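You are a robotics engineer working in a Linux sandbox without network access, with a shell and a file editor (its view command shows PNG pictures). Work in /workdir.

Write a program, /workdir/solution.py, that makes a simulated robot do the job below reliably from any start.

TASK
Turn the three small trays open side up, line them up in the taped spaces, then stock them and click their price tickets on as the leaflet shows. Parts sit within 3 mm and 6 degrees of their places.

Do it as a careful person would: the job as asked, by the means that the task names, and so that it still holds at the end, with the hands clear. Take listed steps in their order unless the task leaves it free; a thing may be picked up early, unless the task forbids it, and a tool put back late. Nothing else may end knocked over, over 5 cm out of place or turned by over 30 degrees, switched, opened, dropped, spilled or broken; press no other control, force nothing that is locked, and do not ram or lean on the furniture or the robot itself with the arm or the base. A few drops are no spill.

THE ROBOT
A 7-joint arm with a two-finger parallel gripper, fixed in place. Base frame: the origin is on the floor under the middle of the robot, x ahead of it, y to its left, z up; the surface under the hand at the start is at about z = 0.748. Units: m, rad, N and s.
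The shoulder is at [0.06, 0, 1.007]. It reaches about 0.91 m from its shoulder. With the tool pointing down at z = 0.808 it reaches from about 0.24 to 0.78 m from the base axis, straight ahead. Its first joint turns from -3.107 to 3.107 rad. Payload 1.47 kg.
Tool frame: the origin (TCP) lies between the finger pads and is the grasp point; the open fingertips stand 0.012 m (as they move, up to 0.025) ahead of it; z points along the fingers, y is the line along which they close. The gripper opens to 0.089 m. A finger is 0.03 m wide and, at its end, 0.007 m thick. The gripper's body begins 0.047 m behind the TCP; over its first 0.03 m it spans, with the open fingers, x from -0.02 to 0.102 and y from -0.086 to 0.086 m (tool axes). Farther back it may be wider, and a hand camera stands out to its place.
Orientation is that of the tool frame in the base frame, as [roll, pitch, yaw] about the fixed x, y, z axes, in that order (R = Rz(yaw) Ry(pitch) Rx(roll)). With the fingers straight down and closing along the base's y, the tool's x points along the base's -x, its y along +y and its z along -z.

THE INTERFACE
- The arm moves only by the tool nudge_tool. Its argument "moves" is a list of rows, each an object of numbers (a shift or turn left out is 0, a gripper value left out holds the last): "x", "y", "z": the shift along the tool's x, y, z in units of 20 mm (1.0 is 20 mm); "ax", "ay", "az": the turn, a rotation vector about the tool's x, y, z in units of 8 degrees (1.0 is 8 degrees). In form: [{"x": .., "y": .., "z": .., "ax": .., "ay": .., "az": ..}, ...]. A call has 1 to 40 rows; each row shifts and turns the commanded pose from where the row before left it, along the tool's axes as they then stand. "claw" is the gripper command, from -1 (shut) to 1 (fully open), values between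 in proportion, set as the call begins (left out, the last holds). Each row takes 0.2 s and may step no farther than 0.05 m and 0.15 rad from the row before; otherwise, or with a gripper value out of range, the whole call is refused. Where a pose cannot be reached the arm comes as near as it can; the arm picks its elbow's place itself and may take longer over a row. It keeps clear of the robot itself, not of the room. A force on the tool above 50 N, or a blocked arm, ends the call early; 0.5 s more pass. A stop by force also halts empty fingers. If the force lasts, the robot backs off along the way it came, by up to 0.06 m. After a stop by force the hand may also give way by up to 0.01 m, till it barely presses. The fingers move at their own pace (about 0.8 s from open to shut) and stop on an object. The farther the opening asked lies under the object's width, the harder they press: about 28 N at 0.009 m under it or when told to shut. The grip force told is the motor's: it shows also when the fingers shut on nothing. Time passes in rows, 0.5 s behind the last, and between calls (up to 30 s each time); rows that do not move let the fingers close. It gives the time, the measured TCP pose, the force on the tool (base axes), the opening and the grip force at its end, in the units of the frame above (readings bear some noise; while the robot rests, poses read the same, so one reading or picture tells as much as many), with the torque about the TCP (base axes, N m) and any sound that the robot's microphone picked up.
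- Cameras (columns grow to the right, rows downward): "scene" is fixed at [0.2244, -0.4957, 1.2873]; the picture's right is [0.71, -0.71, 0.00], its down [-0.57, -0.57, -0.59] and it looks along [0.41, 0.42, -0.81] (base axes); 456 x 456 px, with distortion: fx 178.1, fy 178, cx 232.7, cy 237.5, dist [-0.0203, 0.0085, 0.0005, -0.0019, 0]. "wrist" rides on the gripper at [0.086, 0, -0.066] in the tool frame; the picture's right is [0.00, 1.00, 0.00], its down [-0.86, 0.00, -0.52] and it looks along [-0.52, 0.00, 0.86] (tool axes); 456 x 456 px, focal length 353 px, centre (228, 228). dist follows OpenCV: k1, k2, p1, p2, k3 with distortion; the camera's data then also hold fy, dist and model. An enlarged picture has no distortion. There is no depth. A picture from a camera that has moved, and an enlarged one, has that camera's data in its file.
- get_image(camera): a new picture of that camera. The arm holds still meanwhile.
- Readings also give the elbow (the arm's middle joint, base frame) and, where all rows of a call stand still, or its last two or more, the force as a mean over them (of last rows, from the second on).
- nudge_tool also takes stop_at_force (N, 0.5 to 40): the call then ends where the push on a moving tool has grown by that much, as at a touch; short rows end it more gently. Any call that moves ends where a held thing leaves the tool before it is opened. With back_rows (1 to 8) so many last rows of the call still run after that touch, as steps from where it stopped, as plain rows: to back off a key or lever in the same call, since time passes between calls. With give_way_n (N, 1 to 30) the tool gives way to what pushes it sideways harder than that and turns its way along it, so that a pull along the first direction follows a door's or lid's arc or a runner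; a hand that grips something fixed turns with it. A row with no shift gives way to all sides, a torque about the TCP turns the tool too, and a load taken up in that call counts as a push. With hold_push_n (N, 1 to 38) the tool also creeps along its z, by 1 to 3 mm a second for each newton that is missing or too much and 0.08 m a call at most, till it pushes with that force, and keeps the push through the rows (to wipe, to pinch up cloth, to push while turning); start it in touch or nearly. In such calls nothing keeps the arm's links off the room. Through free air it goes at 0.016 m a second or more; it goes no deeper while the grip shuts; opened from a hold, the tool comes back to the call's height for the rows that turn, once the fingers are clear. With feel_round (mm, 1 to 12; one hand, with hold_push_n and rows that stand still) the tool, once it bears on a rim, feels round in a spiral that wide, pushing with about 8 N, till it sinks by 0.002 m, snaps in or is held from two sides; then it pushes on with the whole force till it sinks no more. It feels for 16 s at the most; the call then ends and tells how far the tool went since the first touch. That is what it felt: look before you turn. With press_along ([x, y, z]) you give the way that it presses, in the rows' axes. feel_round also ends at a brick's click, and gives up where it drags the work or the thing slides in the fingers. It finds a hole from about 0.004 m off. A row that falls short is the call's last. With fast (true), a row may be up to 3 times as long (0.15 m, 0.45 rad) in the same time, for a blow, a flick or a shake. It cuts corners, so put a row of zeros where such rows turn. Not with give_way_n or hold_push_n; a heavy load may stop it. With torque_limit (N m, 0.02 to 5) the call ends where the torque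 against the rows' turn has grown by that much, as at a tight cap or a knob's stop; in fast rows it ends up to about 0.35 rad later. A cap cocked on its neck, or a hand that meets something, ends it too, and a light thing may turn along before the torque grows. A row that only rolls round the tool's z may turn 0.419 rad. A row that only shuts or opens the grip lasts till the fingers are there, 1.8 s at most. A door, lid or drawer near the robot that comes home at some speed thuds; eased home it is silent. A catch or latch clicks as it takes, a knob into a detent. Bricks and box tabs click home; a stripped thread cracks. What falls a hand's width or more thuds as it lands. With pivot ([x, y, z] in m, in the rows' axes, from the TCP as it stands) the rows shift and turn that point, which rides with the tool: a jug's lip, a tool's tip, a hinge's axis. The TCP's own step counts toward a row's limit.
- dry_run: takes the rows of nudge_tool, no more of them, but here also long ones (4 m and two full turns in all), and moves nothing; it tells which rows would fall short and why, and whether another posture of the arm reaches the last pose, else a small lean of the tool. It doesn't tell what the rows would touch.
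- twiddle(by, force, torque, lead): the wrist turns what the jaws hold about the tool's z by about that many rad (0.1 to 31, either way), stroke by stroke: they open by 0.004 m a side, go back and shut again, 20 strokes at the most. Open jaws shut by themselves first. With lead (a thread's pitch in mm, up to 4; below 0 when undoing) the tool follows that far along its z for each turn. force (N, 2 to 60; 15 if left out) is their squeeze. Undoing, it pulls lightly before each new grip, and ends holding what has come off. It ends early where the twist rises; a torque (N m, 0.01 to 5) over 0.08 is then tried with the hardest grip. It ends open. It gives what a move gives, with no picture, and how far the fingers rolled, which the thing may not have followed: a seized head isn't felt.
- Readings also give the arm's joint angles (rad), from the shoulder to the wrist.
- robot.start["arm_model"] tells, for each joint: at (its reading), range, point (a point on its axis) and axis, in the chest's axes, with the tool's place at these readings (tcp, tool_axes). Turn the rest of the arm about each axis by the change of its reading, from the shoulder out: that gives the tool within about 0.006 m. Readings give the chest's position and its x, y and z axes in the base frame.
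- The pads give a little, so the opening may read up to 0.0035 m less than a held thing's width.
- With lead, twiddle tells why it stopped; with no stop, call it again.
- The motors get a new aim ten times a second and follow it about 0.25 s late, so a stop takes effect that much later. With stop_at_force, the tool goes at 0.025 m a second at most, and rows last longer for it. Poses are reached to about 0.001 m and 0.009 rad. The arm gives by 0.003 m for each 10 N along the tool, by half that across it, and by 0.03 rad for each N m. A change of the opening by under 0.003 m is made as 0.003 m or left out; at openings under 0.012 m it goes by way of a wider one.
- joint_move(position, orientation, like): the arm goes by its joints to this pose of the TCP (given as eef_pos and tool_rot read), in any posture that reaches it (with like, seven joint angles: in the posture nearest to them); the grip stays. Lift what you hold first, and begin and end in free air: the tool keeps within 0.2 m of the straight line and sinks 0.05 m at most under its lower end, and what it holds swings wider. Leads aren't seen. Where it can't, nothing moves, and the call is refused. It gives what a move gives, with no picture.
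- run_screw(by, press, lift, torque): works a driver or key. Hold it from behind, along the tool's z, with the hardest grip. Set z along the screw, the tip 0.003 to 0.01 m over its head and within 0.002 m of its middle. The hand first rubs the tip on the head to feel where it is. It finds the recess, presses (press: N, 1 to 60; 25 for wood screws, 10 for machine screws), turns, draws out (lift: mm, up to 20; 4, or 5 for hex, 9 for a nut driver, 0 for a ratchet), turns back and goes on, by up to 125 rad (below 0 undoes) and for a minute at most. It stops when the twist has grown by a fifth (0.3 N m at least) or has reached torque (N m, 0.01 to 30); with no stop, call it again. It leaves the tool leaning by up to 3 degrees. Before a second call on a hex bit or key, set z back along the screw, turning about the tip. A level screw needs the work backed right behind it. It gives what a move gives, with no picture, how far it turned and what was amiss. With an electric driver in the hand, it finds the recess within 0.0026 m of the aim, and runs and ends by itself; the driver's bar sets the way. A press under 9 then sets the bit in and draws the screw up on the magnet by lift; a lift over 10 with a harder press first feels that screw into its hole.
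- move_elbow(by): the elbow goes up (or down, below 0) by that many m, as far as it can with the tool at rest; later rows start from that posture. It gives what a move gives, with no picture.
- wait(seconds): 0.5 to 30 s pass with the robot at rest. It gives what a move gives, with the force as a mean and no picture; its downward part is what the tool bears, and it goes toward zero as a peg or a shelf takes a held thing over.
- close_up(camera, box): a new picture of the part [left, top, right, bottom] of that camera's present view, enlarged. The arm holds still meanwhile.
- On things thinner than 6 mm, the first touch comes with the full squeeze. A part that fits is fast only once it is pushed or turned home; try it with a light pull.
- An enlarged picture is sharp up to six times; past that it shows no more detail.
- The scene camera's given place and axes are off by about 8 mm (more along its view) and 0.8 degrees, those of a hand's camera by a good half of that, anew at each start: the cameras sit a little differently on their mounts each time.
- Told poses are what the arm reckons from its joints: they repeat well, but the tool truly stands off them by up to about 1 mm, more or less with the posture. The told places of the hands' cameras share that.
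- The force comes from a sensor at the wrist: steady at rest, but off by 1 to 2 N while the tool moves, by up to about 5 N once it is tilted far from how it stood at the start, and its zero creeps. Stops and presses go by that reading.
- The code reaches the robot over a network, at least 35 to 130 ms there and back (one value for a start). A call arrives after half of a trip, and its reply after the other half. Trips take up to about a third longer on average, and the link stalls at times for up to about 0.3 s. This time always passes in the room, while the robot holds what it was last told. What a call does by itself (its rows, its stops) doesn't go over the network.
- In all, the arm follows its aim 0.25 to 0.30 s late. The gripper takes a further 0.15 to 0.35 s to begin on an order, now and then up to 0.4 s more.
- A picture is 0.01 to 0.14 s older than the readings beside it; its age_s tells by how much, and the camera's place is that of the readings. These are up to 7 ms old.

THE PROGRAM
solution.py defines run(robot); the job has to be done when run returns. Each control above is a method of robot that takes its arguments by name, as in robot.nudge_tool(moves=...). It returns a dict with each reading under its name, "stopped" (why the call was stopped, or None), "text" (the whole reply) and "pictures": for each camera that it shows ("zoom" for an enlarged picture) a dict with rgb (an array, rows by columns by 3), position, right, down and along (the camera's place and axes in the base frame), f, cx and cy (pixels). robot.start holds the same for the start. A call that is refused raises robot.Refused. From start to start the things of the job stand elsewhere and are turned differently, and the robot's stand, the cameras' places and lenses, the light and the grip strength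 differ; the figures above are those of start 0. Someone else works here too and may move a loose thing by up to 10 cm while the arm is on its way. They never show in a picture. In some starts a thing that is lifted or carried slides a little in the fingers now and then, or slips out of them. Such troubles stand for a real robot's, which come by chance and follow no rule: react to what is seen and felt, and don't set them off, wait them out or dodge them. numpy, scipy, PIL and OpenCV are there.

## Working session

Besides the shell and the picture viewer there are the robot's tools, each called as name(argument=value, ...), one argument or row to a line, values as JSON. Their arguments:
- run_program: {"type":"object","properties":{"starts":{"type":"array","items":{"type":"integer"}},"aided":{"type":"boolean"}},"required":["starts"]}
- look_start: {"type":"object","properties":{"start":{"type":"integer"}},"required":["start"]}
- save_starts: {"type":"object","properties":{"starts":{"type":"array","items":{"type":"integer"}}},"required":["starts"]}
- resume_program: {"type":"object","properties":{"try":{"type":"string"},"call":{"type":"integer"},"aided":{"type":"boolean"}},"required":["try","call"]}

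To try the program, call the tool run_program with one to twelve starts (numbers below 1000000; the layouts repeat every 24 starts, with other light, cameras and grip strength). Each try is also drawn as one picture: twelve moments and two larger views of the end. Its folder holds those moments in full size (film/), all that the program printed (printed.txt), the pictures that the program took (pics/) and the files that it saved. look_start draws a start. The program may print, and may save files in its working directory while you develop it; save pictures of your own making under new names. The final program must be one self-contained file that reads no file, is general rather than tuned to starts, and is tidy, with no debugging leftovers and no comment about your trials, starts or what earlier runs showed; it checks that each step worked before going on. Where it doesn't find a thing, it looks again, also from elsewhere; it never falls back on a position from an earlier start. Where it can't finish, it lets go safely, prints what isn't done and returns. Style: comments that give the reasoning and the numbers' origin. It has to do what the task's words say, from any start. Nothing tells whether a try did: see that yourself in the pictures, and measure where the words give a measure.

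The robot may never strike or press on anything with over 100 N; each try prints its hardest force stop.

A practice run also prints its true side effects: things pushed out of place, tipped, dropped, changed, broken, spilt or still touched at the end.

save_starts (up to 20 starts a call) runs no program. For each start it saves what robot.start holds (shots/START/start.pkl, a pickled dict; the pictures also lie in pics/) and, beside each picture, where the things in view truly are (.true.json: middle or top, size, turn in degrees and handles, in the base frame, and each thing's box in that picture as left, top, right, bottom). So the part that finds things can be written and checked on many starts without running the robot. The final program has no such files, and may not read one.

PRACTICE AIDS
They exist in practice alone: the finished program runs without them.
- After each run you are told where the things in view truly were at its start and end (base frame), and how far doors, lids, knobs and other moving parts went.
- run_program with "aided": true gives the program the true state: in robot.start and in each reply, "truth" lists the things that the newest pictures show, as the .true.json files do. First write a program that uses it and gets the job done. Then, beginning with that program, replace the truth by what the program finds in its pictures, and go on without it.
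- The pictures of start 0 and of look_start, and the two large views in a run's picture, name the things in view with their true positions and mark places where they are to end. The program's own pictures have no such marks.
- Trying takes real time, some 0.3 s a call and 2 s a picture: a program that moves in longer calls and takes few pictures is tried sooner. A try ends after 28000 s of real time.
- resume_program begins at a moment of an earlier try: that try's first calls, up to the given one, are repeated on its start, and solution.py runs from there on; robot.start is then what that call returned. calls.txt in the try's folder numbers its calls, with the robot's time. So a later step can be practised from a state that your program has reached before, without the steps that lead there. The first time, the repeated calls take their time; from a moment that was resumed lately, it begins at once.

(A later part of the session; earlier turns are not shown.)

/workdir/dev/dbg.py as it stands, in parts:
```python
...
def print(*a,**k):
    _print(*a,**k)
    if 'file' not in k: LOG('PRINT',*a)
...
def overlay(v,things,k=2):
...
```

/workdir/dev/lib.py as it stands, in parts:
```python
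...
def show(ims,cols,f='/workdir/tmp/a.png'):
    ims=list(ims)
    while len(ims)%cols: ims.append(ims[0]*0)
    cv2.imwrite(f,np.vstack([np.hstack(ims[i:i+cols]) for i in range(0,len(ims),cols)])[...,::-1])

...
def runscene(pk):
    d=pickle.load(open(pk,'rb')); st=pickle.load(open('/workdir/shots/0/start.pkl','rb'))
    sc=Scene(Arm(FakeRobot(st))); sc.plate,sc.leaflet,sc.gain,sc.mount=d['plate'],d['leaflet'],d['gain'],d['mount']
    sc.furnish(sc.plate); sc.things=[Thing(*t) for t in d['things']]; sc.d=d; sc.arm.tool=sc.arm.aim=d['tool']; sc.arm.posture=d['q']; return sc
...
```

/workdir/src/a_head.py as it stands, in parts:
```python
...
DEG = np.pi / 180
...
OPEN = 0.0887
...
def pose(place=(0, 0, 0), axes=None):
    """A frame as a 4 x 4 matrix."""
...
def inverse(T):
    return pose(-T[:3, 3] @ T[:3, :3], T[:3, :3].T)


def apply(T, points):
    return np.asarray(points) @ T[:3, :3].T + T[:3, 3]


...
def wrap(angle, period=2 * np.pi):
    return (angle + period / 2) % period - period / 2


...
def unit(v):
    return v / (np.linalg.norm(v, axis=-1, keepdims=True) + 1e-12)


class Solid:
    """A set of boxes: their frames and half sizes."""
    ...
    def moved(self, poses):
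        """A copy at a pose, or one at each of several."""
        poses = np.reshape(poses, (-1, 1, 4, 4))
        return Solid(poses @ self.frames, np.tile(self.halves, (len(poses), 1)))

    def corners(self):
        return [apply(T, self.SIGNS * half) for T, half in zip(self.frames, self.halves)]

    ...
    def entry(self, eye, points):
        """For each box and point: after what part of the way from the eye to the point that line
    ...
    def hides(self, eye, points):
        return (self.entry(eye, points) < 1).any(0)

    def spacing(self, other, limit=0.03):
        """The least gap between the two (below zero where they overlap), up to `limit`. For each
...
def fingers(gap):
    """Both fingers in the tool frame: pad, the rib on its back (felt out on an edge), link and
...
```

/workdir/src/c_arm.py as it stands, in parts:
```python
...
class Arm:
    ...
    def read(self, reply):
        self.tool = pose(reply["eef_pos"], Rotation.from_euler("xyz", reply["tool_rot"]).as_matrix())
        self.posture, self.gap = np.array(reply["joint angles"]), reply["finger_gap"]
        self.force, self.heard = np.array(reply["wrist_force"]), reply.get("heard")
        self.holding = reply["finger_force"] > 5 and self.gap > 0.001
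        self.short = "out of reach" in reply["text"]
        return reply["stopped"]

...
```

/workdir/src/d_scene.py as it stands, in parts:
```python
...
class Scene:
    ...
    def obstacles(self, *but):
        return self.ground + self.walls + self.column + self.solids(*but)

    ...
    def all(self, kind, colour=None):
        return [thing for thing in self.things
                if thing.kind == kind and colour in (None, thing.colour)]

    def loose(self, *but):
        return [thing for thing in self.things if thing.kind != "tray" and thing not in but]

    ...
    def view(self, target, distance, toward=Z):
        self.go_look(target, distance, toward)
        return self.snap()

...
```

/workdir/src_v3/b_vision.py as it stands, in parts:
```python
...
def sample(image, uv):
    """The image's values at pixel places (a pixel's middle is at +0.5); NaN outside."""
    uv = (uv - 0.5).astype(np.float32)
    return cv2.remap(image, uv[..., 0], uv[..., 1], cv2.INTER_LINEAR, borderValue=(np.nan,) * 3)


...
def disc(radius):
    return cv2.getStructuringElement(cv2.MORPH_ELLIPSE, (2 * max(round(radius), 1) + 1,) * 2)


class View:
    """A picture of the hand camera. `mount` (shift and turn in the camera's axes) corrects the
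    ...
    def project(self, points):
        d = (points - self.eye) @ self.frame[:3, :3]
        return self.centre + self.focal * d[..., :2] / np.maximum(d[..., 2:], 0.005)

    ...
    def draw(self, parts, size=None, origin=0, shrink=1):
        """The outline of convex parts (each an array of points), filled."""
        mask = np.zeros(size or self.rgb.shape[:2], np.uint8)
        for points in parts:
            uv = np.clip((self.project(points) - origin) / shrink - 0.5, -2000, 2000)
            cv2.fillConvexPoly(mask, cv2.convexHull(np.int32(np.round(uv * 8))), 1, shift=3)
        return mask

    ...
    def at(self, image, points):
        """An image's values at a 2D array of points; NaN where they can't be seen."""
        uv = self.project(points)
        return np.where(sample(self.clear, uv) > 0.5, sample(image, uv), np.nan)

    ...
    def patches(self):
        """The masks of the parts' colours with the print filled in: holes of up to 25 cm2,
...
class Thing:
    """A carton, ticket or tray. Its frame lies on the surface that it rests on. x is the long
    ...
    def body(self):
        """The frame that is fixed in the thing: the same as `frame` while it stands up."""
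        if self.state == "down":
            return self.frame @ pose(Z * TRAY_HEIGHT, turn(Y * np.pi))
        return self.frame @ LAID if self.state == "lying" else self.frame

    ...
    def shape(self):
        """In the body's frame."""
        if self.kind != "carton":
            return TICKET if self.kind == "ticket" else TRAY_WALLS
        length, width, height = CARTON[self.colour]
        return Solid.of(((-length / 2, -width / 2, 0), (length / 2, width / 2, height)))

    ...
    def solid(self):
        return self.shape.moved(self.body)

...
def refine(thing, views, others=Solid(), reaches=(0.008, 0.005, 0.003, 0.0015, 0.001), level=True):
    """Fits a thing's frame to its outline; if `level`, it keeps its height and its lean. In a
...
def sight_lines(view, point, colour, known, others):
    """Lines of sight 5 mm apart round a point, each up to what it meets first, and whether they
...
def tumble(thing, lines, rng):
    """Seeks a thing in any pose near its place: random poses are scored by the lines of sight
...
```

```bash
cd /workdir && cat > tmp/k0.py <<'E'
exec(open('dev/lib.py').read())
def kviews(sc):
    V=[]
    for p in sc.d['views']:
        q=dict(p); q['rgb']=cv2.imdecode(p['rgb'],cv2.IMREAD_COLOR)
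        v=View(q,fingers(OPEN).moved(p['tool']),sc.gain,sc.mount); v.tag=p['tag']; v.truth=p['truth']; V.append(v)
    return V
def ktruth(sc,V):
    L=[x for v in V for x in v.truth or [] if 'ticket' in x['name']]
    return min(L,key=lambda x:np.linalg.norm(np.array(x['centre'])-sc.d['drop'][:3,3]),default=None)
def crop(v,pt,h=90,k=2,im=None):
    u,w=np.clip(v.project(pt),h,456-h).astype(int)
    im=cv2.resize(np.clip(v.rgb,0,255).astype('u1'),None,fx=k,fy=k,interpolation=cv2.INTER_CUBIC) if im is None else im
    return im[k*(w-h):k*(w+h),k*(u-h):k*(u+h)].copy()
E
cat > tmp/k1.py <<'E'
exec(open('tmp/k0.py').read())
ims=[]
for f in sorted(glob.glob('runs/054_start*/k*[01].pkl')):
    sc=runscene(f); V=kviews(sc); t=ktruth(sc,V)
    print(f,len(V),t, apply(inverse(sc.plate),t['centre'])*1e3 if t else None)
    if t:
        im=crop(V[0],np.array(t['centre']),h=70,k=2); cv2.putText(im,f[9:-4].replace('start',''),(3,14),0,.5,(255,0,255),2); ims.append(im)
show(ims,7)
E
python tmp/k1.py
```

```text
runs/054_start0/kblue0.pkl 9 {'name': 'price ticket', 'centre': [0.398, -0.391, 0.829], 'size': [0.07, 0.02, 0.049], 'yaw': 12.0, 'tilt': 0, 'foot_top_z': [0.805, 0.854]} [  -1.5  -285.6    73.93]
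runs/054_start0/kgreen0.pkl 9 {'name': 'price ticket', 'centre': [0.417, 0.21, 0.823], 'size': [0.07, 0.02, 0.049], 'yaw': -42.0, 'tilt': 0, 'foot_top_z': [0.799, 0.848]} [ 17.66 315.4   67.93]
runs/054_start0/kyellow0.pkl 9 {'name': 'price ticket', 'centre': [0.343, -0.042, 0.801], 'size': [0.07, 0.02, 0.049], 'yaw': -86.0, 'tilt': 47, 'foot_top_z': [0.759, 0.844]} [-56.41  63.42  45.93]
runs/054_start10/kblue0.pkl 9 {'name': 'price ticket', 'centre': [0.402, -0.246, 0.829], 'size': [0.07, 0.02, 0.049], 'yaw': 114.0, 'tilt': 0, 'foot_top_z': [0.805, 0.854]} [   2.57 -191.69   72.52]
runs/054_start10/kgreen0.pkl 9 {'name': 'price ticket', 'centre': [0.376, 0.141, 0.823], 'size': [0.07, 0.02, 0.049], 'yaw': 144.0, 'tilt': 0, 'foot_top_z': [0.799, 0.848]} [-23.83 195.28  66.52]
runs/054_start10/kyellow0.pkl 9 {'name': 'price ticket', 'centre': [0.414, -0.03, 0.838], 'size': [0.07, 0.02, 0.049], 'yaw': -146.0, 'tilt': 0, 'foot_top_z': [0.814, 0.863]} [14.35 24.32 81.52]
runs/054_start13/kblue0.pkl 9 {'name': 'price ticket', 'centre': [0.43, -0.168, 0.829], 'size': [0.07, 0.02, 0.049], 'yaw': -137.0, 'tilt': 0, 'foot_top_z': [0.805, 0.854]} [  29.18 -162.46   72.51]
runs/054_start13/kgreen0.pkl 9 {'name': 'price ticket', 'centre': [0.347, 0.27, 0.825], 'size': [0.07, 0.02, 0.049], 'yaw': -173.0, 'tilt': 3, 'foot_top_z': [0.799, 0.852]} [-53.26 275.65  68.51]
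runs/054_start13/kyellow0.pkl 9 {'name': 'price ticket', 'centre': [0.431, -0.024, 0.838], 'size': [0.07, 0.02, 0.049], 'yaw': 31.0, 'tilt': 0, 'foot_top_z': [0.814, 0.863]} [ 30.36 -18.46  81.51]
runs/054_start14/kblue0.pkl 9 {'name': 'price ticket', 'centre': [0.443, -0.268, 0.829], 'size': [0.07, 0.02, 0.049], 'yaw': -32.0, 'tilt': 0, 'foot_top_z': [0.805, 0.854]} [  42.66 -162.52   73.1 ]
runs/054_start14/kgreen0.pkl 9 {'name': 'price ticket', 'centre': [0.456, 0.153, 0.825], 'size': [0.07, 0.02, 0.049], 'yaw': -125.0, 'tilt': 4, 'foot_top_z': [0.799, 0.851]} [ 55.88 258.47  69.1 ]
runs/054_start14/kyellow0.pkl 9 {'name': 'price ticket', 'centre': [0.466, -0.137, 0.834], 'size': [0.07, 0.02, 0.049], 'yaw': -43.0, 'tilt': 19, 'foot_top_z': [0.8, 0.868]} [ 65.73 -31.53  78.1 ]
runs/054_start15/kblue0.pkl 9 {'name': 'price ticket', 'centre': [0.359, -0.346, 0.829], 'size': [0.07, 0.02, 0.049], 'yaw': 152.0, 'tilt': 0, 'foot_top_z': [0.805, 0.854]} [ -42.31 -291.59   72.26]
runs/054_start15/kgreen0.pkl 9 {'name': 'price ticket', 'centre': [0.398, 0.172, 0.823], 'size': [0.07, 0.02, 0.049], 'yaw': -65.0, 'tilt': 0, 'foot_top_z': [0.799, 0.848]} [ -1.15 226.25  66.26]
runs/054_start15/kyellow0.pkl 9 {'name': 'price ticket', 'centre': [0.431, -0.121, 0.838], 'size': [0.07, 0.02, 0.049], 'yaw': 22.0, 'tilt': 0, 'foot_top_z': [0.814, 0.863]} [ 30.63 -66.89  81.26]
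runs/054_start17/kblue0.pkl 9 {'name': 'price ticket', 'centre': [0.396, -0.343, 0.829], 'size': [0.07, 0.02, 0.049], 'yaw': -134.0, 'tilt': 6, 'foot_top_z': [0.802, 0.857]} [ -54.71 -287.56   72.82]
runs/054_start17/kgreen0.pkl 9 {'name': 'price ticket', 'centre': [0.414, 0.221, 0.823], 'size': [0.07, 0.02, 0.049], 'yaw': -81.0, 'tilt': 0, 'foot_top_z': [0.799, 0.848]} [-37.14 276.45  66.82]
runs/054_start17/kyellow0.pkl 9 {'name': 'price ticket', 'centre': [0.492, -0.012, 0.838], 'size': [0.07, 0.02, 0.049], 'yaw': -17.0, 'tilt': 0, 'foot_top_z': [0.814, 0.863]} [41.04 43.51 81.82]
runs/054_start19/kblue0.pkl 9 {'name': 'price ticket', 'centre': [0.473, -0.294, 0.829], 'size': [0.07, 0.02, 0.049], 'yaw': -33.0, 'tilt': 0, 'foot_top_z': [0.805, 0.854]} [  23.27 -188.6    72.99]
runs/054_start19/kgreen0.pkl 9 {'name': 'price ticket', 'centre': [0.502, 0.198, 0.807], 'size': [0.07, 0.02, 0.049], 'yaw': 62.0, 'tilt': 97, 'foot_top_z': [0.794, 0.82]} [ 52.44 303.39  50.99]
runs/054_start19/kyellow0.pkl 9 {'name': 'price ticket', 'centre': [0.452, -0.098, 0.838], 'size': [0.07, 0.02, 0.049], 'yaw': -55.0, 'tilt': 0, 'foot_top_z': [0.814, 0.863]} [ 2.34  7.41 81.99]
runs/054_start2/kblue0.pkl 9 {'name': 'price ticket', 'centre': [0.44, -0.172, 0.829], 'size': [0.07, 0.02, 0.049], 'yaw': 84.0, 'tilt': 0, 'foot_top_z': [0.805, 0.854]} [  40.01 -167.88   72.96]
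runs/054_start2/kgreen0.pkl 9 {'name': 'price ticket', 'centre': [0.428, 0.335, 0.81], 'size': [0.07, 0.02, 0.049], 'yaw': 4.0, 'tilt': 53, 'foot_top_z': [0.784, 0.836]} [ 27.95 339.12  53.96]
runs/054_start2/kyellow0.pkl 9 {'name': 'price ticket', 'centre': [0.424, 0.053, 0.838], 'size': [0.07, 0.02, 0.049], 'yaw': -109.0, 'tilt': 0, 'foot_top_z': [0.814, 0.863]} [23.98 57.11 81.96]
runs/054_start3/kblue0.pkl 9 {'name': 'price ticket', 'centre': [0.417, -0.256, 0.829], 'size': [0.07, 0.02, 0.049], 'yaw': -44.0, 'tilt': 0, 'foot_top_z': [0.805, 0.854]} [ -33.27 -202.32   73.44]
runs/054_start3/kgreen0.pkl 9 {'name': 'price ticket', 'centre': [0.491, 0.255, 0.825], 'size': [0.07, 0.02, 0.049], 'yaw': 2.0, 'tilt': 2, 'foot_top_z': [0.799, 0.851]} [ 41.21 308.61  69.44]
runs/054_start3/kyellow0.pkl 9 {'name': 'price ticket', 'centre': [0.42, -0.059, 0.838], 'size': [0.07, 0.02, 0.049], 'yaw': 171.0, 'tilt': 0, 'foot_top_z': [0.814, 0.863]} [-30.08  -5.33  82.44]
runs/054_start4/kblue0.pkl 9 {'name': 'price ticket', 'centre': [0.402, -0.151, 0.829], 'size': [0.07, 0.02, 0.049], 'yaw': 64.0, 'tilt': 0, 'foot_top_z': [0.805, 0.854]} [   1.35 -246.05   72.88]
runs/054_start4/kgreen0.pkl 9 {'name': 'price ticket', 'centre': [0.448, 0.408, 0.825], 'size': [0.07, 0.02, 0.049], 'yaw': -32.0, 'tilt': 12, 'foot_top_z': [0.795, 0.854]} [ 47.5  312.93  68.88]
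runs/054_start4/kyellow0.pkl 9 {'name': 'price ticket', 'centre': [0.422, 0.179, 0.783], 'size': [0.07, 0.02, 0.049], 'yaw': 176.0, 'tilt': 0, 'foot_top_z': [0.759, 0.808]} [21.44 83.94 26.88]
runs/054_start5/kblue0.pkl 9 {'name': 'price ticket', 'centre': [0.401, -0.417, 0.812], 'size': [0.07, 0.02, 0.049], 'yaw': -74.0, 'tilt': 101, 'foot_top_z': [0.797, 0.826]} [   2.02 -263.12   56.68]
runs/054_start5/kgreen0.pkl 9 {'name': 'price ticket', 'centre': [0.441, 0.041, 0.823], 'size': [0.07, 0.02, 0.049], 'yaw': -157.0, 'tilt': 0, 'foot_top_z': [0.799, 0.848]} [ 41.65 194.92  67.68]
runs/054_start9/kblue0.pkl 9 {'name': 'price ticket', 'centre': [0.294, -0.469, 0.763], 'size': [0.07, 0.02, 0.049], 'yaw': 154.0, 'tilt': 101, 'foot_top_z': [0.748, 0.777]} [-105.26 -364.69    7.2 ]
runs/054_start9/kgreen0.pkl 9 {'name': 'price ticket', 'centre': [0.448, 0.145, 0.807], 'size': [0.07, 0.02, 0.049], 'yaw': 24.0, 'tilt': 92, 'foot_top_z': [0.793, 0.821]} [ 47.96 249.5   51.2 ]
runs/054_start9/kyellow0.pkl 9 {'name': 'price ticket', 'centre': [0.376, -0.165, 0.838], 'size': [0.07, 0.02, 0.049], 'yaw': -96.0, 'tilt': 0, 'foot_top_z': [0.814, 0.863]} [-23.65 -60.59  82.2 ]
```

View /workdir/tmp/a.png

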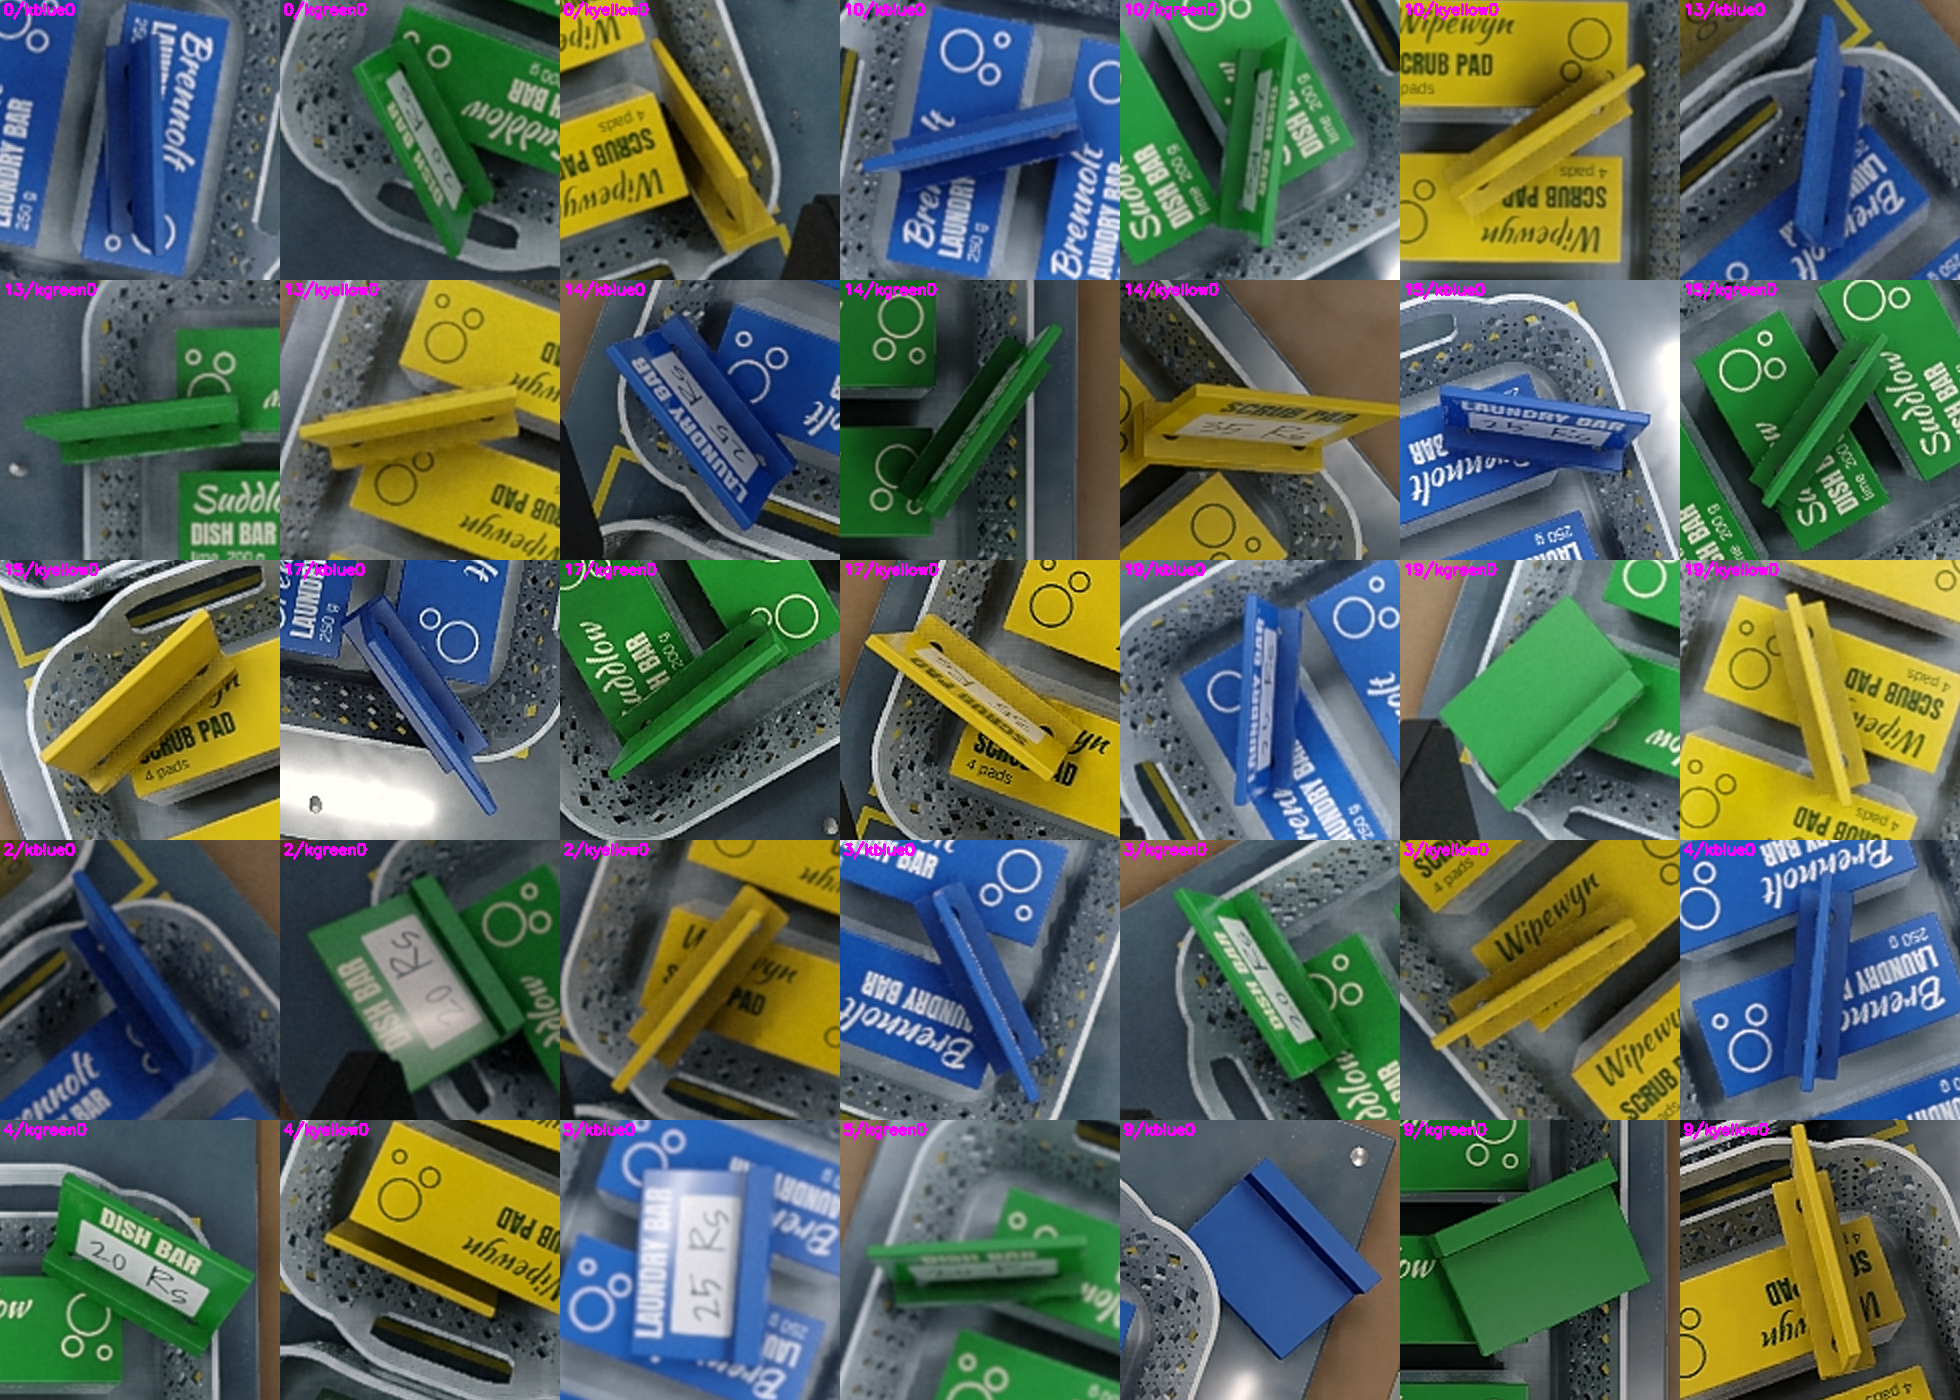

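```bash
cd /workdir && cp -r src src_v4 && cat > tmp/k2.py <<'E'
exec(open('tmp/k0.py').read())
from scipy.ndimage import gaussian_filter
def carve(sc,colour,views):
    known=sum((t.solid for t in sc.loose() if t.colour==colour),Solid())
    tray=sc.all('tray',colour)[0]
    others=known+tray.solid
    axes=[np.arange(-0.11,0.111,0.006),np.arange(-0.135,0.136,0.006),np.arange(0.006,0.115,0.006)]
    grid=apply(tray.frame,np.stack(np.meshgrid(*axes,indexing='ij'),-1)); P=grid.reshape(-1,3)
    pro=np.zeros(len(P)); con=np.zeros(len(P))
    for v in views:
        val=v.at(v.patches[colour],P.reshape(len(grid),-1,3)).ravel()
        hid=others.hides(v.eye,P)
        ex=sample(cv2.dilate(v.draw(known.corners()),disc(2)).astype('f4'),v.project(P.reshape(len(grid),-1,3))).ravel()>0.5
        pro+=(val>0.5)&~hid&~ex; con+=(val<0.5)&~hid
    s=gaussian_filter(np.maximum(pro-2*con-1,0).reshape(grid.shape[:3]),2.5,mode='constant')
    return P[s.argmax()],s.max()
for tilt in (30,48):
  for f in sorted(glob.glob('runs/054_start*/k*[01n].pkl'),key=lambda f:f[-5]):
    sc=runscene(f); V=kviews(sc); c=sc.d['colour']
    t=ktruth(sc,V) if 'drop' in sc.d else None
    sc.things=[x for x in sc.things if not (x.kind=='ticket' and x.colour==c)]
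    W=[v for v in V if v.tag[0] in (0,tilt)]
    t0=time.time(); p,s=carve(sc,c,W)
    print(tilt,f[9:],len(W),len(sc.all('carton',c)),round(s,2),(p-t['centre'])*1e3 if t else '',round(time.time()-t0,1))
E
python tmp/k2.py > tmp/k2.txt; grep -v 'n.pkl' tmp/k2.txt; grep 'n.pkl' tmp/k2.txt | awk '{print $1,$5}' | sort -k1,1 -k2,2nr | awk 'c[$1]++<5'
```

```text
30 start17/kgreen0.pkl 5 3 0.24 [-0.53 -6.02 -6.82] 0.2
30 start17/kyellow0.pkl 5 3 0.64 [22.68 -4.96 -9.82] 0.2
30 start17/kblue0.pkl 5 3 0.51 [-11.98 -13.55 -24.82] 0.2
30 start9/kgreen0.pkl 5 3 1.95 [10.33 10.35 -3.2 ] 0.2
30 start9/kyellow0.pkl 5 3 0.44 [ -2.   -25.73 -16.2 ] 0.2
30 start9/kblue0.pkl 5 3 1.59 [ 7.29  8.79 16.8 ] 0.2
30 start2/kgreen0.pkl 5 3 0.65 [ 11.93  -7.91 -17.96] 0.2
30 start2/kyellow0.pkl 5 3 0.31 [ 8.77 25.13  2.04] 0.2
30 start2/kblue0.pkl 5 3 0.92 [ -0.06  21.82 -12.96] 0.2
30 start13/kgreen0.pkl 5 3 1.27 [-14.59  -4.52  -8.51] 0.2
30 start13/kyellow0.pkl 5 3 0.43 [22.61 10.46 -3.51] 0.2
30 start13/kblue0.pkl 5 3 0.56 [ 16.13  12.2  -12.51] 0.2
30 start15/kgreen0.pkl 5 3 0.15 [  6.07 -15.66 -12.26] 0.2
30 start15/kyellow0.pkl 5 3 0.44 [21.29  4.38 -3.26] 0.2
30 start15/kblue0.pkl 5 3 0.73 [-19.22   7.82 -12.26] 0.2
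30 start19/kgreen0.pkl 5 3 2.13 [ 5.44  9.94 -2.99] 0.2
30 start19/kyellow0.pkl 5 3 0.16 [-11.12  13.91  -3.99] 0.2
30 start19/kblue0.pkl 5 3 0.19 [ 22.3  -15.66  -6.99] 0.2
30 start3/kgreen0.pkl 5 3 1.34 [16.56  3.72 -9.44] 0.2
30 start3/kyellow0.pkl 5 3 0.38 [-25.51   2.52 -16.44] 0.2
30 start3/kblue0.pkl 5 3 0.46 [-15.98  15.32  -1.44] 0.2
30 start5/kgreen0.pkl 5 3 0.85 [ 15.86  10.23 -13.68] 0.2
30 start5/kblue0.pkl 5 3 0.09 [-16.39  -2.32  -2.68] 0.2
30 start10/kgreen0.pkl 5 3 0.37 [-20.43  16.39  -6.52] 0.2
30 start10/kyellow0.pkl 5 3 0.19 [ 1.43  2.93 -9.52] 0.2
30 start10/kblue0.pkl 5 3 0.19 [  6.65 -25.08  -0.52] 0.2
30 start4/kgreen0.pkl 5 3 1.42 [ 4.4  -0.94 -2.88] 0.2
30 start4/kyellow0.pkl 5 3 0.23 [-4.29  8.95  3.12] 0.2
30 start4/kblue0.pkl 5 3 0.21 [ -8.63 -17.85  -0.88] 0.2
30 start14/kgreen0.pkl 5 3 1.43 [  7.43   5.71 -15.1 ] 0.2
30 start14/kyellow0.pkl 5 3 1.02 [ -0.88  -1.3  -12.1 ] 0.2
30 start14/kblue0.pkl 5 3 0.9 [-2.82  0.21 -1.1 ] 0.2
30 start0/kgreen0.pkl 5 3 1.02 [-8.34  9.14 -7.93] 0.2
30 start0/kyellow0.pkl 5 3 0.94 [-0.76 17.19  8.07] 0.2
30 start0/kblue0.pkl 5 3 0.03 [-23.94  -8.57  16.07] 0.2
48 start17/kgreen0.pkl 5 3 0.26 [-0.53 -6.02 -0.82] 0.2
48 start17/kyellow0.pkl 5 3 0.61 [16.68 -4.96 -3.82] 0.2
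48 start17/kblue0.pkl 5 3 0.98 [-6.   -7.53 -0.82] 0.2
48 start9/kgreen0.pkl 5 3 1.51 [10.33 10.35 -3.2 ] 0.2
48 start9/kyellow0.pkl 5 3 0.33 [ -2.   -25.73 -10.2 ] 0.2
48 start9/kblue0.pkl 5 3 0.45 [13.29  8.81 22.8 ] 0.2
48 start2/kgreen0.pkl 5 3 0.7 [17.93 -7.93 -5.96] 0.2
48 start2/kyellow0.pkl 5 3 0.35 [ 8.81 19.13  2.04] 0.2
48 start2/kblue0.pkl 5 3 0.68 [ -0.08  15.82 -12.96] 0.2
48 start13/kgreen0.pkl 5 3 1.06 [-8.59 -4.5  -8.51] 0.2
48 start13/kyellow0.pkl 5 3 0.48 [16.61 10.44  2.49] 0.2
48 start13/kblue0.pkl 5 3 0.44 [ 10.13  12.18 -12.51] 0.2
48 start15/kgreen0.pkl 5 3 0.26 [  6.07 -15.66  11.74] 0.2
48 start15/kyellow0.pkl 5 3 0.69 [15.3   4.35  2.74] 0.2
48 start15/kblue0.pkl 5 3 0.89 [-13.22   7.83  -0.26] 0.2
48 start19/kgreen0.pkl 5 3 1.83 [ 5.44  9.94 -2.99] 0.2
48 start19/kyellow0.pkl 5 3 0.23 [-11.12  13.91   8.01] 0.2
48 start19/kblue0.pkl 5 3 0.35 [10.3  -3.66 11.01] 0.2
48 start3/kgreen0.pkl 5 3 0.86 [10.56  3.73 -9.44] 0.2
48 start3/kyellow0.pkl 5 3 0.39 [-25.51   2.52  -4.44] 0.2
48 start3/kblue0.pkl 5 3 0.6 [-15.98  15.32  -1.44] 0.2
48 start5/kgreen0.pkl 5 3 0.88 [15.89  4.23 -7.68] 0.2
48 start5/kblue0.pkl 5 3 0.03 [-16.37   3.68   3.32] 0.2
48 start10/kgreen0.pkl 5 3 0.42 [-14.46  10.35  -0.52] 0.2
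48 start10/kyellow0.pkl 5 3 0.22 [1.43 2.93 8.48] 0.2
48 start10/kblue0.pkl 5 3 0.38 [  6.67 -19.08  11.48] 0.2
48 start4/kgreen0.pkl 5 3 1.27 [10.4  -6.93 -2.88] 0.2
48 start4/kyellow0.pkl 5 3 0.15 [-4.29  8.95  3.12] 0.2
48 start4/kblue0.pkl 5 3 0.28 [ -8.63 -17.85   5.12] 0.2
48 start14/kgreen0.pkl 5 3 1.32 [ 1.44 -0.3  -9.1 ] 0.2
48 start14/kyellow0.pkl 5 3 1.17 [-0.88 -1.3  -6.1 ] 0.2
48 start14/kblue0.pkl 5 3 1.2 [ 9.19 -5.78 -1.1 ] 0.2
48 start0/kgreen0.pkl 5 3 1.06 [-8.34  9.14 -7.93] 0.2
48 start0/kyellow0.pkl 5 3 0.87 [-0.76 17.19  8.07] 0.2
48 start0/kblue0.pkl 5 3 0.15 [18.03  3.53 10.07] 0.2
30 0.08
30 0.06
30 0.06
30 0.06
30 0.06
48 0.03
48 0.03
48 0.03
48 0.03
48 0.03
```

```bash
cd /workdir && cat > tmp/k3.py <<'E'
exec(open('tmp/k2.py').read().split('for tilt in')[0])
tilt=int(sys.argv[1])
_e=edges_of
AM=[Solid()]
_o=Thing.outline
def outline(self,view):
    at,al,ou=_o(self,view)
    if self.kind!='ticket' or not len(at): return at,al,ou
    n=unit(np.cross(at-view.eye,al)); b=at+0.001*n*np.sign((n*ou).sum(1))[:,None]
    k=~np.isfinite(AM[0].entry(view.eye,b)).any(0)
    return at[k],al[k],ou[k]
Thing.outline=outline
def err(th,t):
    c=apply(th.body,th.middle); 
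    tl=np.arccos(th.body[2,2])/DEG; yw=wrap(np.arctan2(th.body[1,1],th.body[0,1])-t['yaw']*DEG,np.pi)/DEG
    return np.r_[np.linalg.norm(c-t['centre'])*1e3,tl-t['tilt'],yw].round(0)
ims=[]
for f in sorted(glob.glob('runs/054_start*/k*[01].pkl')):
    sc=runscene(f); V=kviews(sc); c=sc.d['colour']
    t=ktruth(sc,V)
    sc.things=[x for x in sc.things if not (x.kind=='ticket' and x.colour==c)]
    W=[v for v in V if v.tag[0] in (0,tilt)]
    t0=time.time(); p,s=carve(sc,c,W)
    known=sum((x.solid for x in sc.loose() if x.colour==c),Solid()); others=sc.obstacles(); AM[0]=known
    lines=[sight_lines(v,p,c,known,others) for v in W]
    found=tumble(Thing('ticket',c,'askew',pose(p)),lines,sc.rng)[:5]
    fits=[refine(th,W,others,level=False) for s,th in found if s>found[0][0]-0.1]
    b=max(fits,key=lambda f:f.quality)
    print(f[9:],[round(float(s),2) for s,_ in found],err(found[0][1],t),'->',[round(x.quality,2) for x in fits],err(b,t),round(b.solid.spacing(others)*1e3),round(time.time()-t0,1),flush=True)
    AM[0]=Solid()
    ims.append(crop(W[1],np.array(t['centre']),70,2,overlay(W[1],[b])))
show(ims,7,f'tmp/a{tilt}.png')
E
(python tmp/k3.py 30 > tmp/k30.txt 2>&1 &  python tmp/k3.py 48 > tmp/k48.txt 2>&1; wait); cat tmp/k30.txt tmp/k48.txt
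```

```text
start0/kblue0.pkl [0.6, 0.58, 0.58, 0.58, 0.57] [11. 58. 13.] -> [0.64, 0.8, 0.68, 0.62, 0.76] [ 2.  2. -1.] -2 2.8
start0/kgreen0.pkl [0.91, 0.9, 0.9, 0.9, 0.9] [2. 2. 1.] -> [0.95, 0.95, 0.95, 0.94, 0.95] [ 1.  0. -0.] -4 2.5
start0/kyellow0.pkl [0.74, 0.73, 0.72, 0.72, 0.69] [ 1. -2. -2.] -> [0.96, 0.97, 0.97, 0.96, 0.96] [1. 0. 0.] -3 2.4
start10/kblue0.pkl [0.88, 0.88, 0.86, 0.85, 0.85] [1. 2. 1.] -> [0.97, 0.97, 0.96, 0.96, 0.97] [ 1.  0. -0.] -1 1.8
start10/kgreen0.pkl [0.89, 0.85, 0.7, 0.69, 0.67] [ 1.  3. -2.] -> [0.94, 0.95] [ 1.  1. -1.] -1 1.6
start10/kyellow0.pkl [0.55, 0.54, 0.53, 0.52, 0.5] [2. 1. 1.] -> [0.95, 0.98, 0.96, 0.97, 0.96] [ 1.  1. -1.] -2 1.5
start13/kblue0.pkl [0.85, 0.85, 0.79, 0.76, 0.73] [1. 3. 0.] -> [0.92, 0.92, 0.91, 0.92] [ 1.  1. -0.] -1 2.5
start13/kgreen0.pkl [0.94, 0.94, 0.86, 0.75, 0.73] [1. 1. 1.] -> [0.94, 0.94, 0.94] [ 0.  0. -0.] -2 2.1
start13/kyellow0.pkl [0.77, 0.76, 0.76, 0.73, 0.72] [2. 2. 4.] -> [0.88, 0.88, 0.88, 0.89, 0.89] [2. 1. 0.] -1 2.0
start14/kblue0.pkl [0.93, 0.92, 0.92, 0.92, 0.9] [1. 2. 0.] -> [0.9, 0.9, 0.9, 0.9, 0.9] [ 1.  0. -1.] -1 2.2
start14/kgreen0.pkl [0.91, 0.91, 0.9, 0.9, 0.9] [ 3. -2. -1.] -> [0.92, 0.92, 0.92, 0.92, 0.92] [ 1. -1.  0.] -3 2.7
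start14/kyellow0.pkl [0.84, 0.84, 0.83, 0.83, 0.81] [1. 2. 0.] -> [0.99, 0.99, 0.99, 0.99, 0.99] [ 1.  0. -0.] -1 2.5
start15/kblue0.pkl [0.92, 0.92, 0.92, 0.91, 0.74] [ 2.  1. -1.] -> [0.87, 0.88, 0.88, 0.87] [ 1.  1. -0.] -1 2.7
start15/kgreen0.pkl [0.77, 0.69, 0.68, 0.68, 0.62] [1. 1. 0.] -> [0.92, 0.91, 0.92, 0.92] [ 1.  0. -0.] -1 1.6
start15/kyellow0.pkl [0.76, 0.75, 0.74, 0.72, 0.6] [1. 1. 1.] -> [0.95, 0.95, 0.95, 0.95] [1. 0. 1.] 0 2.5
start17/kblue0.pkl [0.84, 0.83, 0.81, 0.62, 0.62] [ 2.  1. -1.] -> [0.92, 0.92, 0.9] [ 1. -0. -1.] -2 2.4
start17/kgreen0.pkl [0.86, 0.86, 0.86, 0.86, 0.85] [ 1.  0. -2.] -> [0.92, 0.93, 0.92, 0.92, 0.93] [ 1.  0. -1.] -1 1.6
start17/kyellow0.pkl [0.69, 0.55, 0.54, 0.54, 0.53] [2. 1. 2.] -> [0.79] [1. 0. 0.] -1 1.9
start19/kblue0.pkl [0.96, 0.69, 0.65, 0.65, 0.63] [ 1.  2. -1.] -> [0.95] [ 1.  0. -1.] -1 2.3
start19/kgreen0.pkl [0.96, 0.96, 0.96, 0.95, 0.91] [ 2. -3. -1.] -> [0.94, 0.93, 0.94, 0.94, 0.81] [1. 1. 0.] -3 2.2
start19/kyellow0.pkl [0.78, 0.76, 0.64, 0.64, 0.62] [ 2.  3. -1.] -> [0.98, 0.97] [ 1.  0. -0.] -2 1.5
start2/kblue0.pkl [0.95, 0.93, 0.93, 0.92, 0.92] [ 1.  1. -1.] -> [0.94, 0.94, 0.94, 0.94, 0.94] [1. 0. 1.] -1 2.4
start2/kgreen0.pkl [0.56, 0.46, 0.44, 0.43, 0.43] [ 1.  4. -1.] -> [0.92] [ 1. -1.  0.] -6 2.0
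start2/kyellow0.pkl [0.62, 0.62, 0.6, 0.59, 0.58] [1. 3. 0.] -> [0.99, 0.98, 0.98, 0.98, 0.98] [1. 0. 0.] -1 2.0
start3/kblue0.pkl [0.93, 0.93, 0.92, 0.92, 0.91] [ 1.  2. -0.] -> [0.93, 0.93, 0.94, 0.93, 0.93] [ 1.  0. -0.] 0 1.9
start3/kgreen0.pkl [0.94, 0.92, 0.92, 0.92, 0.91] [ 2.  3. -0.] -> [0.93, 0.93, 0.93, 0.93, 0.93] [ 1.  1. -0.] -1 2.5
start3/kyellow0.pkl [0.64, 0.63, 0.57, 0.57, 0.56] [3. 3. 6.] -> [0.97, 0.97, 0.76, 0.76, 0.76] [1. 1. 1.] 0 1.9
start4/kblue0.pkl [0.83, 0.82, 0.8, 0.78, 0.76] [2. 2. 0.] -> [0.97, 0.96, 0.97, 0.96, 0.96] [1. 0. 0.] 0 1.9
start4/kgreen0.pkl [0.95, 0.95, 0.94, 0.94, 0.94] [2. 0. 0.] -> [0.93, 0.94, 0.93, 0.93, 0.93] [ 1. -1.  0.] -3 2.3
start4/kyellow0.pkl [0.45, 0.44, 0.39, 0.38, 0.37] [ 14. 162.  -2.] -> [0.56, 0.67, 0.78, 0.94, 0.47] [ 1.  0. -1.] -6 2.1
start5/kblue0.pkl [0.47, 0.46, 0.46, 0.45, 0.44] [ 29. -16.   4.] -> [0.76, 0.81, 0.68, 0.61, 0.67] [ 24. -98.  -3.] -26 1.9
start5/kgreen0.pkl [0.86, 0.85, 0.84, 0.71, 0.7] [ 3.  2. -1.] -> [0.94, 0.94, 0.94] [ 2.  0. -0.] -1 2.1
start9/kblue0.pkl [0.96, 0.95, 0.95, 0.94, 0.93] [ 1.  6. -1.] -> [0.98, 0.98, 0.98, 0.89, 0.89] [ 2.  1. -0.] -1 2.5
start9/kgreen0.pkl [0.94, 0.94, 0.93, 0.93, 0.9] [ 1. -0. -1.] -> [0.91, 0.91, 0.9, 0.91, 0.77] [ 1.  0. -0.] -2 2.3
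start9/kyellow0.pkl [0.68, 0.68, 0.67, 0.67, 0.67] [2. 2. 1.] -> [0.91, 0.91, 0.91, 0.91, 0.91] [ 1.  0. -0.] 0 2.1
start0/kblue0.pkl [0.82, 0.82, 0.81, 0.79, 0.63] [3. 8. 1.] -> [0.95, 0.96, 0.96, 0.96] [1. 1. 1.] -1 2.7
start0/kgreen0.pkl [0.91, 0.91, 0.91, 0.91, 0.9] [ 1.  2. -1.] -> [0.95, 0.95, 0.95, 0.95, 0.95] [1. 0. 0.] -4 2.3
start0/kyellow0.pkl [0.76, 0.75, 0.73, 0.72, 0.55] [ 1. -1. -1.] -> [0.93, 0.93, 0.93, 0.93] [ 1.  0. -0.] -3 2.1
start10/kblue0.pkl [0.89, 0.89, 0.89, 0.89, 0.89] [ 2.  1. -1.] -> [0.93, 0.92, 0.92, 0.92, 0.92] [2. 0. 0.] 0 2.1
start10/kgreen0.pkl [0.91, 0.9, 0.9, 0.89, 0.89] [1. 3. 0.] -> [0.89, 0.91, 0.9, 0.9, 0.9] [ 0.  1. -1.] -1 1.8
start10/kyellow0.pkl [0.79, 0.79, 0.78, 0.78, 0.78] [0. 4. 1.] -> [0.94, 0.95, 0.95, 0.95, 0.95] [ 1.  0. -1.] -1 2.0
start13/kblue0.pkl [0.8, 0.79, 0.79, 0.78, 0.76] [ 1.  1. -1.] -> [0.96, 0.96, 0.95, 0.96, 0.95] [ 1.  0. -0.] -1 2.1
start13/kgreen0.pkl [0.94, 0.93, 0.93, 0.93, 0.86] [ 1. -1. -1.] -> [0.92, 0.93, 0.93, 0.92, 0.93] [ 0. -0. -0.] -3 2.8
start13/kyellow0.pkl [0.9, 0.89, 0.89, 0.88, 0.88] [ 1.  2. -1.] -> [0.89, 0.89, 0.89, 0.89, 0.89] [ 1.  1. -0.] 0 2.1
start14/kblue0.pkl [0.91, 0.91, 0.9, 0.9, 0.9] [1. 2. 0.] -> [0.91, 0.9, 0.9, 0.91, 0.92] [1. 0. 0.] -1 2.7
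start14/kgreen0.pkl [0.94, 0.93, 0.93, 0.93, 0.93] [2. 0. 1.] -> [0.96, 0.96, 0.95, 0.95, 0.96] [ 1. -0.  0.] -3 2.5
start14/kyellow0.pkl [0.88, 0.86, 0.86, 0.86, 0.86] [ 1.  1. -1.] -> [0.91, 0.91, 0.91, 0.91, 0.91] [ 1.  0. -0.] -1 2.6
start15/kblue0.pkl [0.95, 0.94, 0.94, 0.94, 0.8] [1. 1. 1.] -> [0.88, 0.88, 0.88, 0.89] [ 1.  0. -0.] -1 2.3
start15/kgreen0.pkl [0.89, 0.88, 0.88, 0.87, 0.87] [ 1.  2. -1.] -> [0.93, 0.92, 0.92, 0.92, 0.92] [1. 0. 0.] -1 1.9
start15/kyellow0.pkl [0.84, 0.84, 0.84, 0.84, 0.84] [1. 2. 0.] -> [0.96, 0.95, 0.96, 0.95, 0.95] [1. 0. 0.] 0 3.0
start17/kblue0.pkl [0.93, 0.92, 0.91, 0.91, 0.9] [ 2.  0. -1.] -> [0.87, 0.87, 0.87, 0.87, 0.88] [ 1. -0. -0.] -2 2.2
start17/kgreen0.pkl [0.87, 0.87, 0.87, 0.87, 0.87] [2. 2. 1.] -> [0.9, 0.9, 0.9, 0.9, 0.9] [ 1.  0. -0.] -1 2.1
start17/kyellow0.pkl [0.77, 0.76, 0.76, 0.76, 0.75] [ 1.  1. -2.] -> [0.78, 0.77, 0.78, 0.77, 0.78] [1. 0. 0.] -1 2.0
start19/kblue0.pkl [0.91, 0.91, 0.91, 0.89, 0.89] [ 1.  1. -0.] -> [0.96, 0.96, 0.96, 0.96, 0.96] [ 0.  0. -1.] -1 2.1
start19/kgreen0.pkl [0.93, 0.93, 0.92, 0.92, 0.92] [2. 2. 2.] -> [0.94, 0.94, 0.94, 0.95, 0.94] [1. 1. 1.] -3 2.4
start19/kyellow0.pkl [0.84, 0.83, 0.83, 0.83, 0.82] [ 0.  1. -0.] -> [0.87, 0.88, 0.88, 0.88, 0.87] [ 0.  1. -0.] -1 1.9
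start2/kblue0.pkl [0.89, 0.89, 0.88, 0.88, 0.88] [ 2.  1. -1.] -> [0.94, 0.94, 0.94, 0.94, 0.94] [1. 1. 1.] -1 2.4
start2/kgreen0.pkl [0.79, 0.78, 0.77, 0.76, 0.74] [ 3. -6. -0.] -> [0.8, 0.8, 0.8, 0.81, 0.8] [ 1. -1. -0.] -6 2.2
start2/kyellow0.pkl [0.76, 0.76, 0.75, 0.75, 0.75] [1. 1. 0.] -> [0.98, 0.98, 0.98, 0.98, 0.98] [1. 0. 0.] 0 2.4
start3/kblue0.pkl [0.83, 0.83, 0.82, 0.82, 0.81] [2. 6. 2.] -> [0.8, 0.81, 0.79, 0.81, 0.8] [2. 5. 0.] -5 2.4
start3/kgreen0.pkl [0.91, 0.91, 0.9, 0.9, 0.9] [1. 1. 0.] -> [0.95, 0.94, 0.95, 0.95, 0.94] [ 1.  1. -0.] -1 2.4
start3/kyellow0.pkl [0.71, 0.7, 0.57, 0.57, 0.57] [ 2.  2. -0.] -> [0.93, 0.94] [1. 0. 0.] 0 2.1
start4/kblue0.pkl [0.95, 0.93, 0.93, 0.93, 0.93] [ 1.  2. -1.] -> [0.94, 0.94, 0.94, 0.94, 0.95] [1. 0. 0.] -1 1.6
start4/kgreen0.pkl [0.96, 0.96, 0.96, 0.95, 0.95] [1. 0. 2.] -> [0.92, 0.92, 0.92, 0.92, 0.92] [ 1. -0.  0.] -3 2.7
start4/kyellow0.pkl [0.34, 0.33, 0.33, 0.33, 0.33] [18. 68. 18.] -> [0.57, 0.79, 0.82, 0.79, 0.64] [ 9. 10. -4.] -13 1.9
start5/kblue0.pkl [0.07, 0.04, 0.04, 0.01, 0.01] [ 67. -40.  12.] -> [0.0, 0.0, 0.0, 0.0, 0.0] [ 67. -40.  12.] -22 1.3
start5/kgreen0.pkl [0.9, 0.9, 0.89, 0.89, 0.86] [2. 4. 2.] -> [0.87, 0.87, 0.87, 0.87, 0.87] [ 1.  0. -0.] -2 2.6
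start9/kblue0.pkl [0.86, 0.86, 0.86, 0.85, 0.85] [1. 1. 1.] -> [0.95, 0.95, 0.95, 0.95, 0.94] [ 1.  2. -0.] -1 2.1
start9/kgreen0.pkl [0.92, 0.92, 0.91, 0.9, 0.84] [ 1. -1. -1.] -> [0.92, 0.92, 0.92, 0.92, 0.72] [ 1. -0. -0.] -2 2.2
start9/kyellow0.pkl [0.77, 0.76, 0.76, 0.76, 0.76] [1. 0. 0.] -> [0.9, 0.89, 0.89, 0.91, 0.89] [1. 0. 0.] 0 2.5
```

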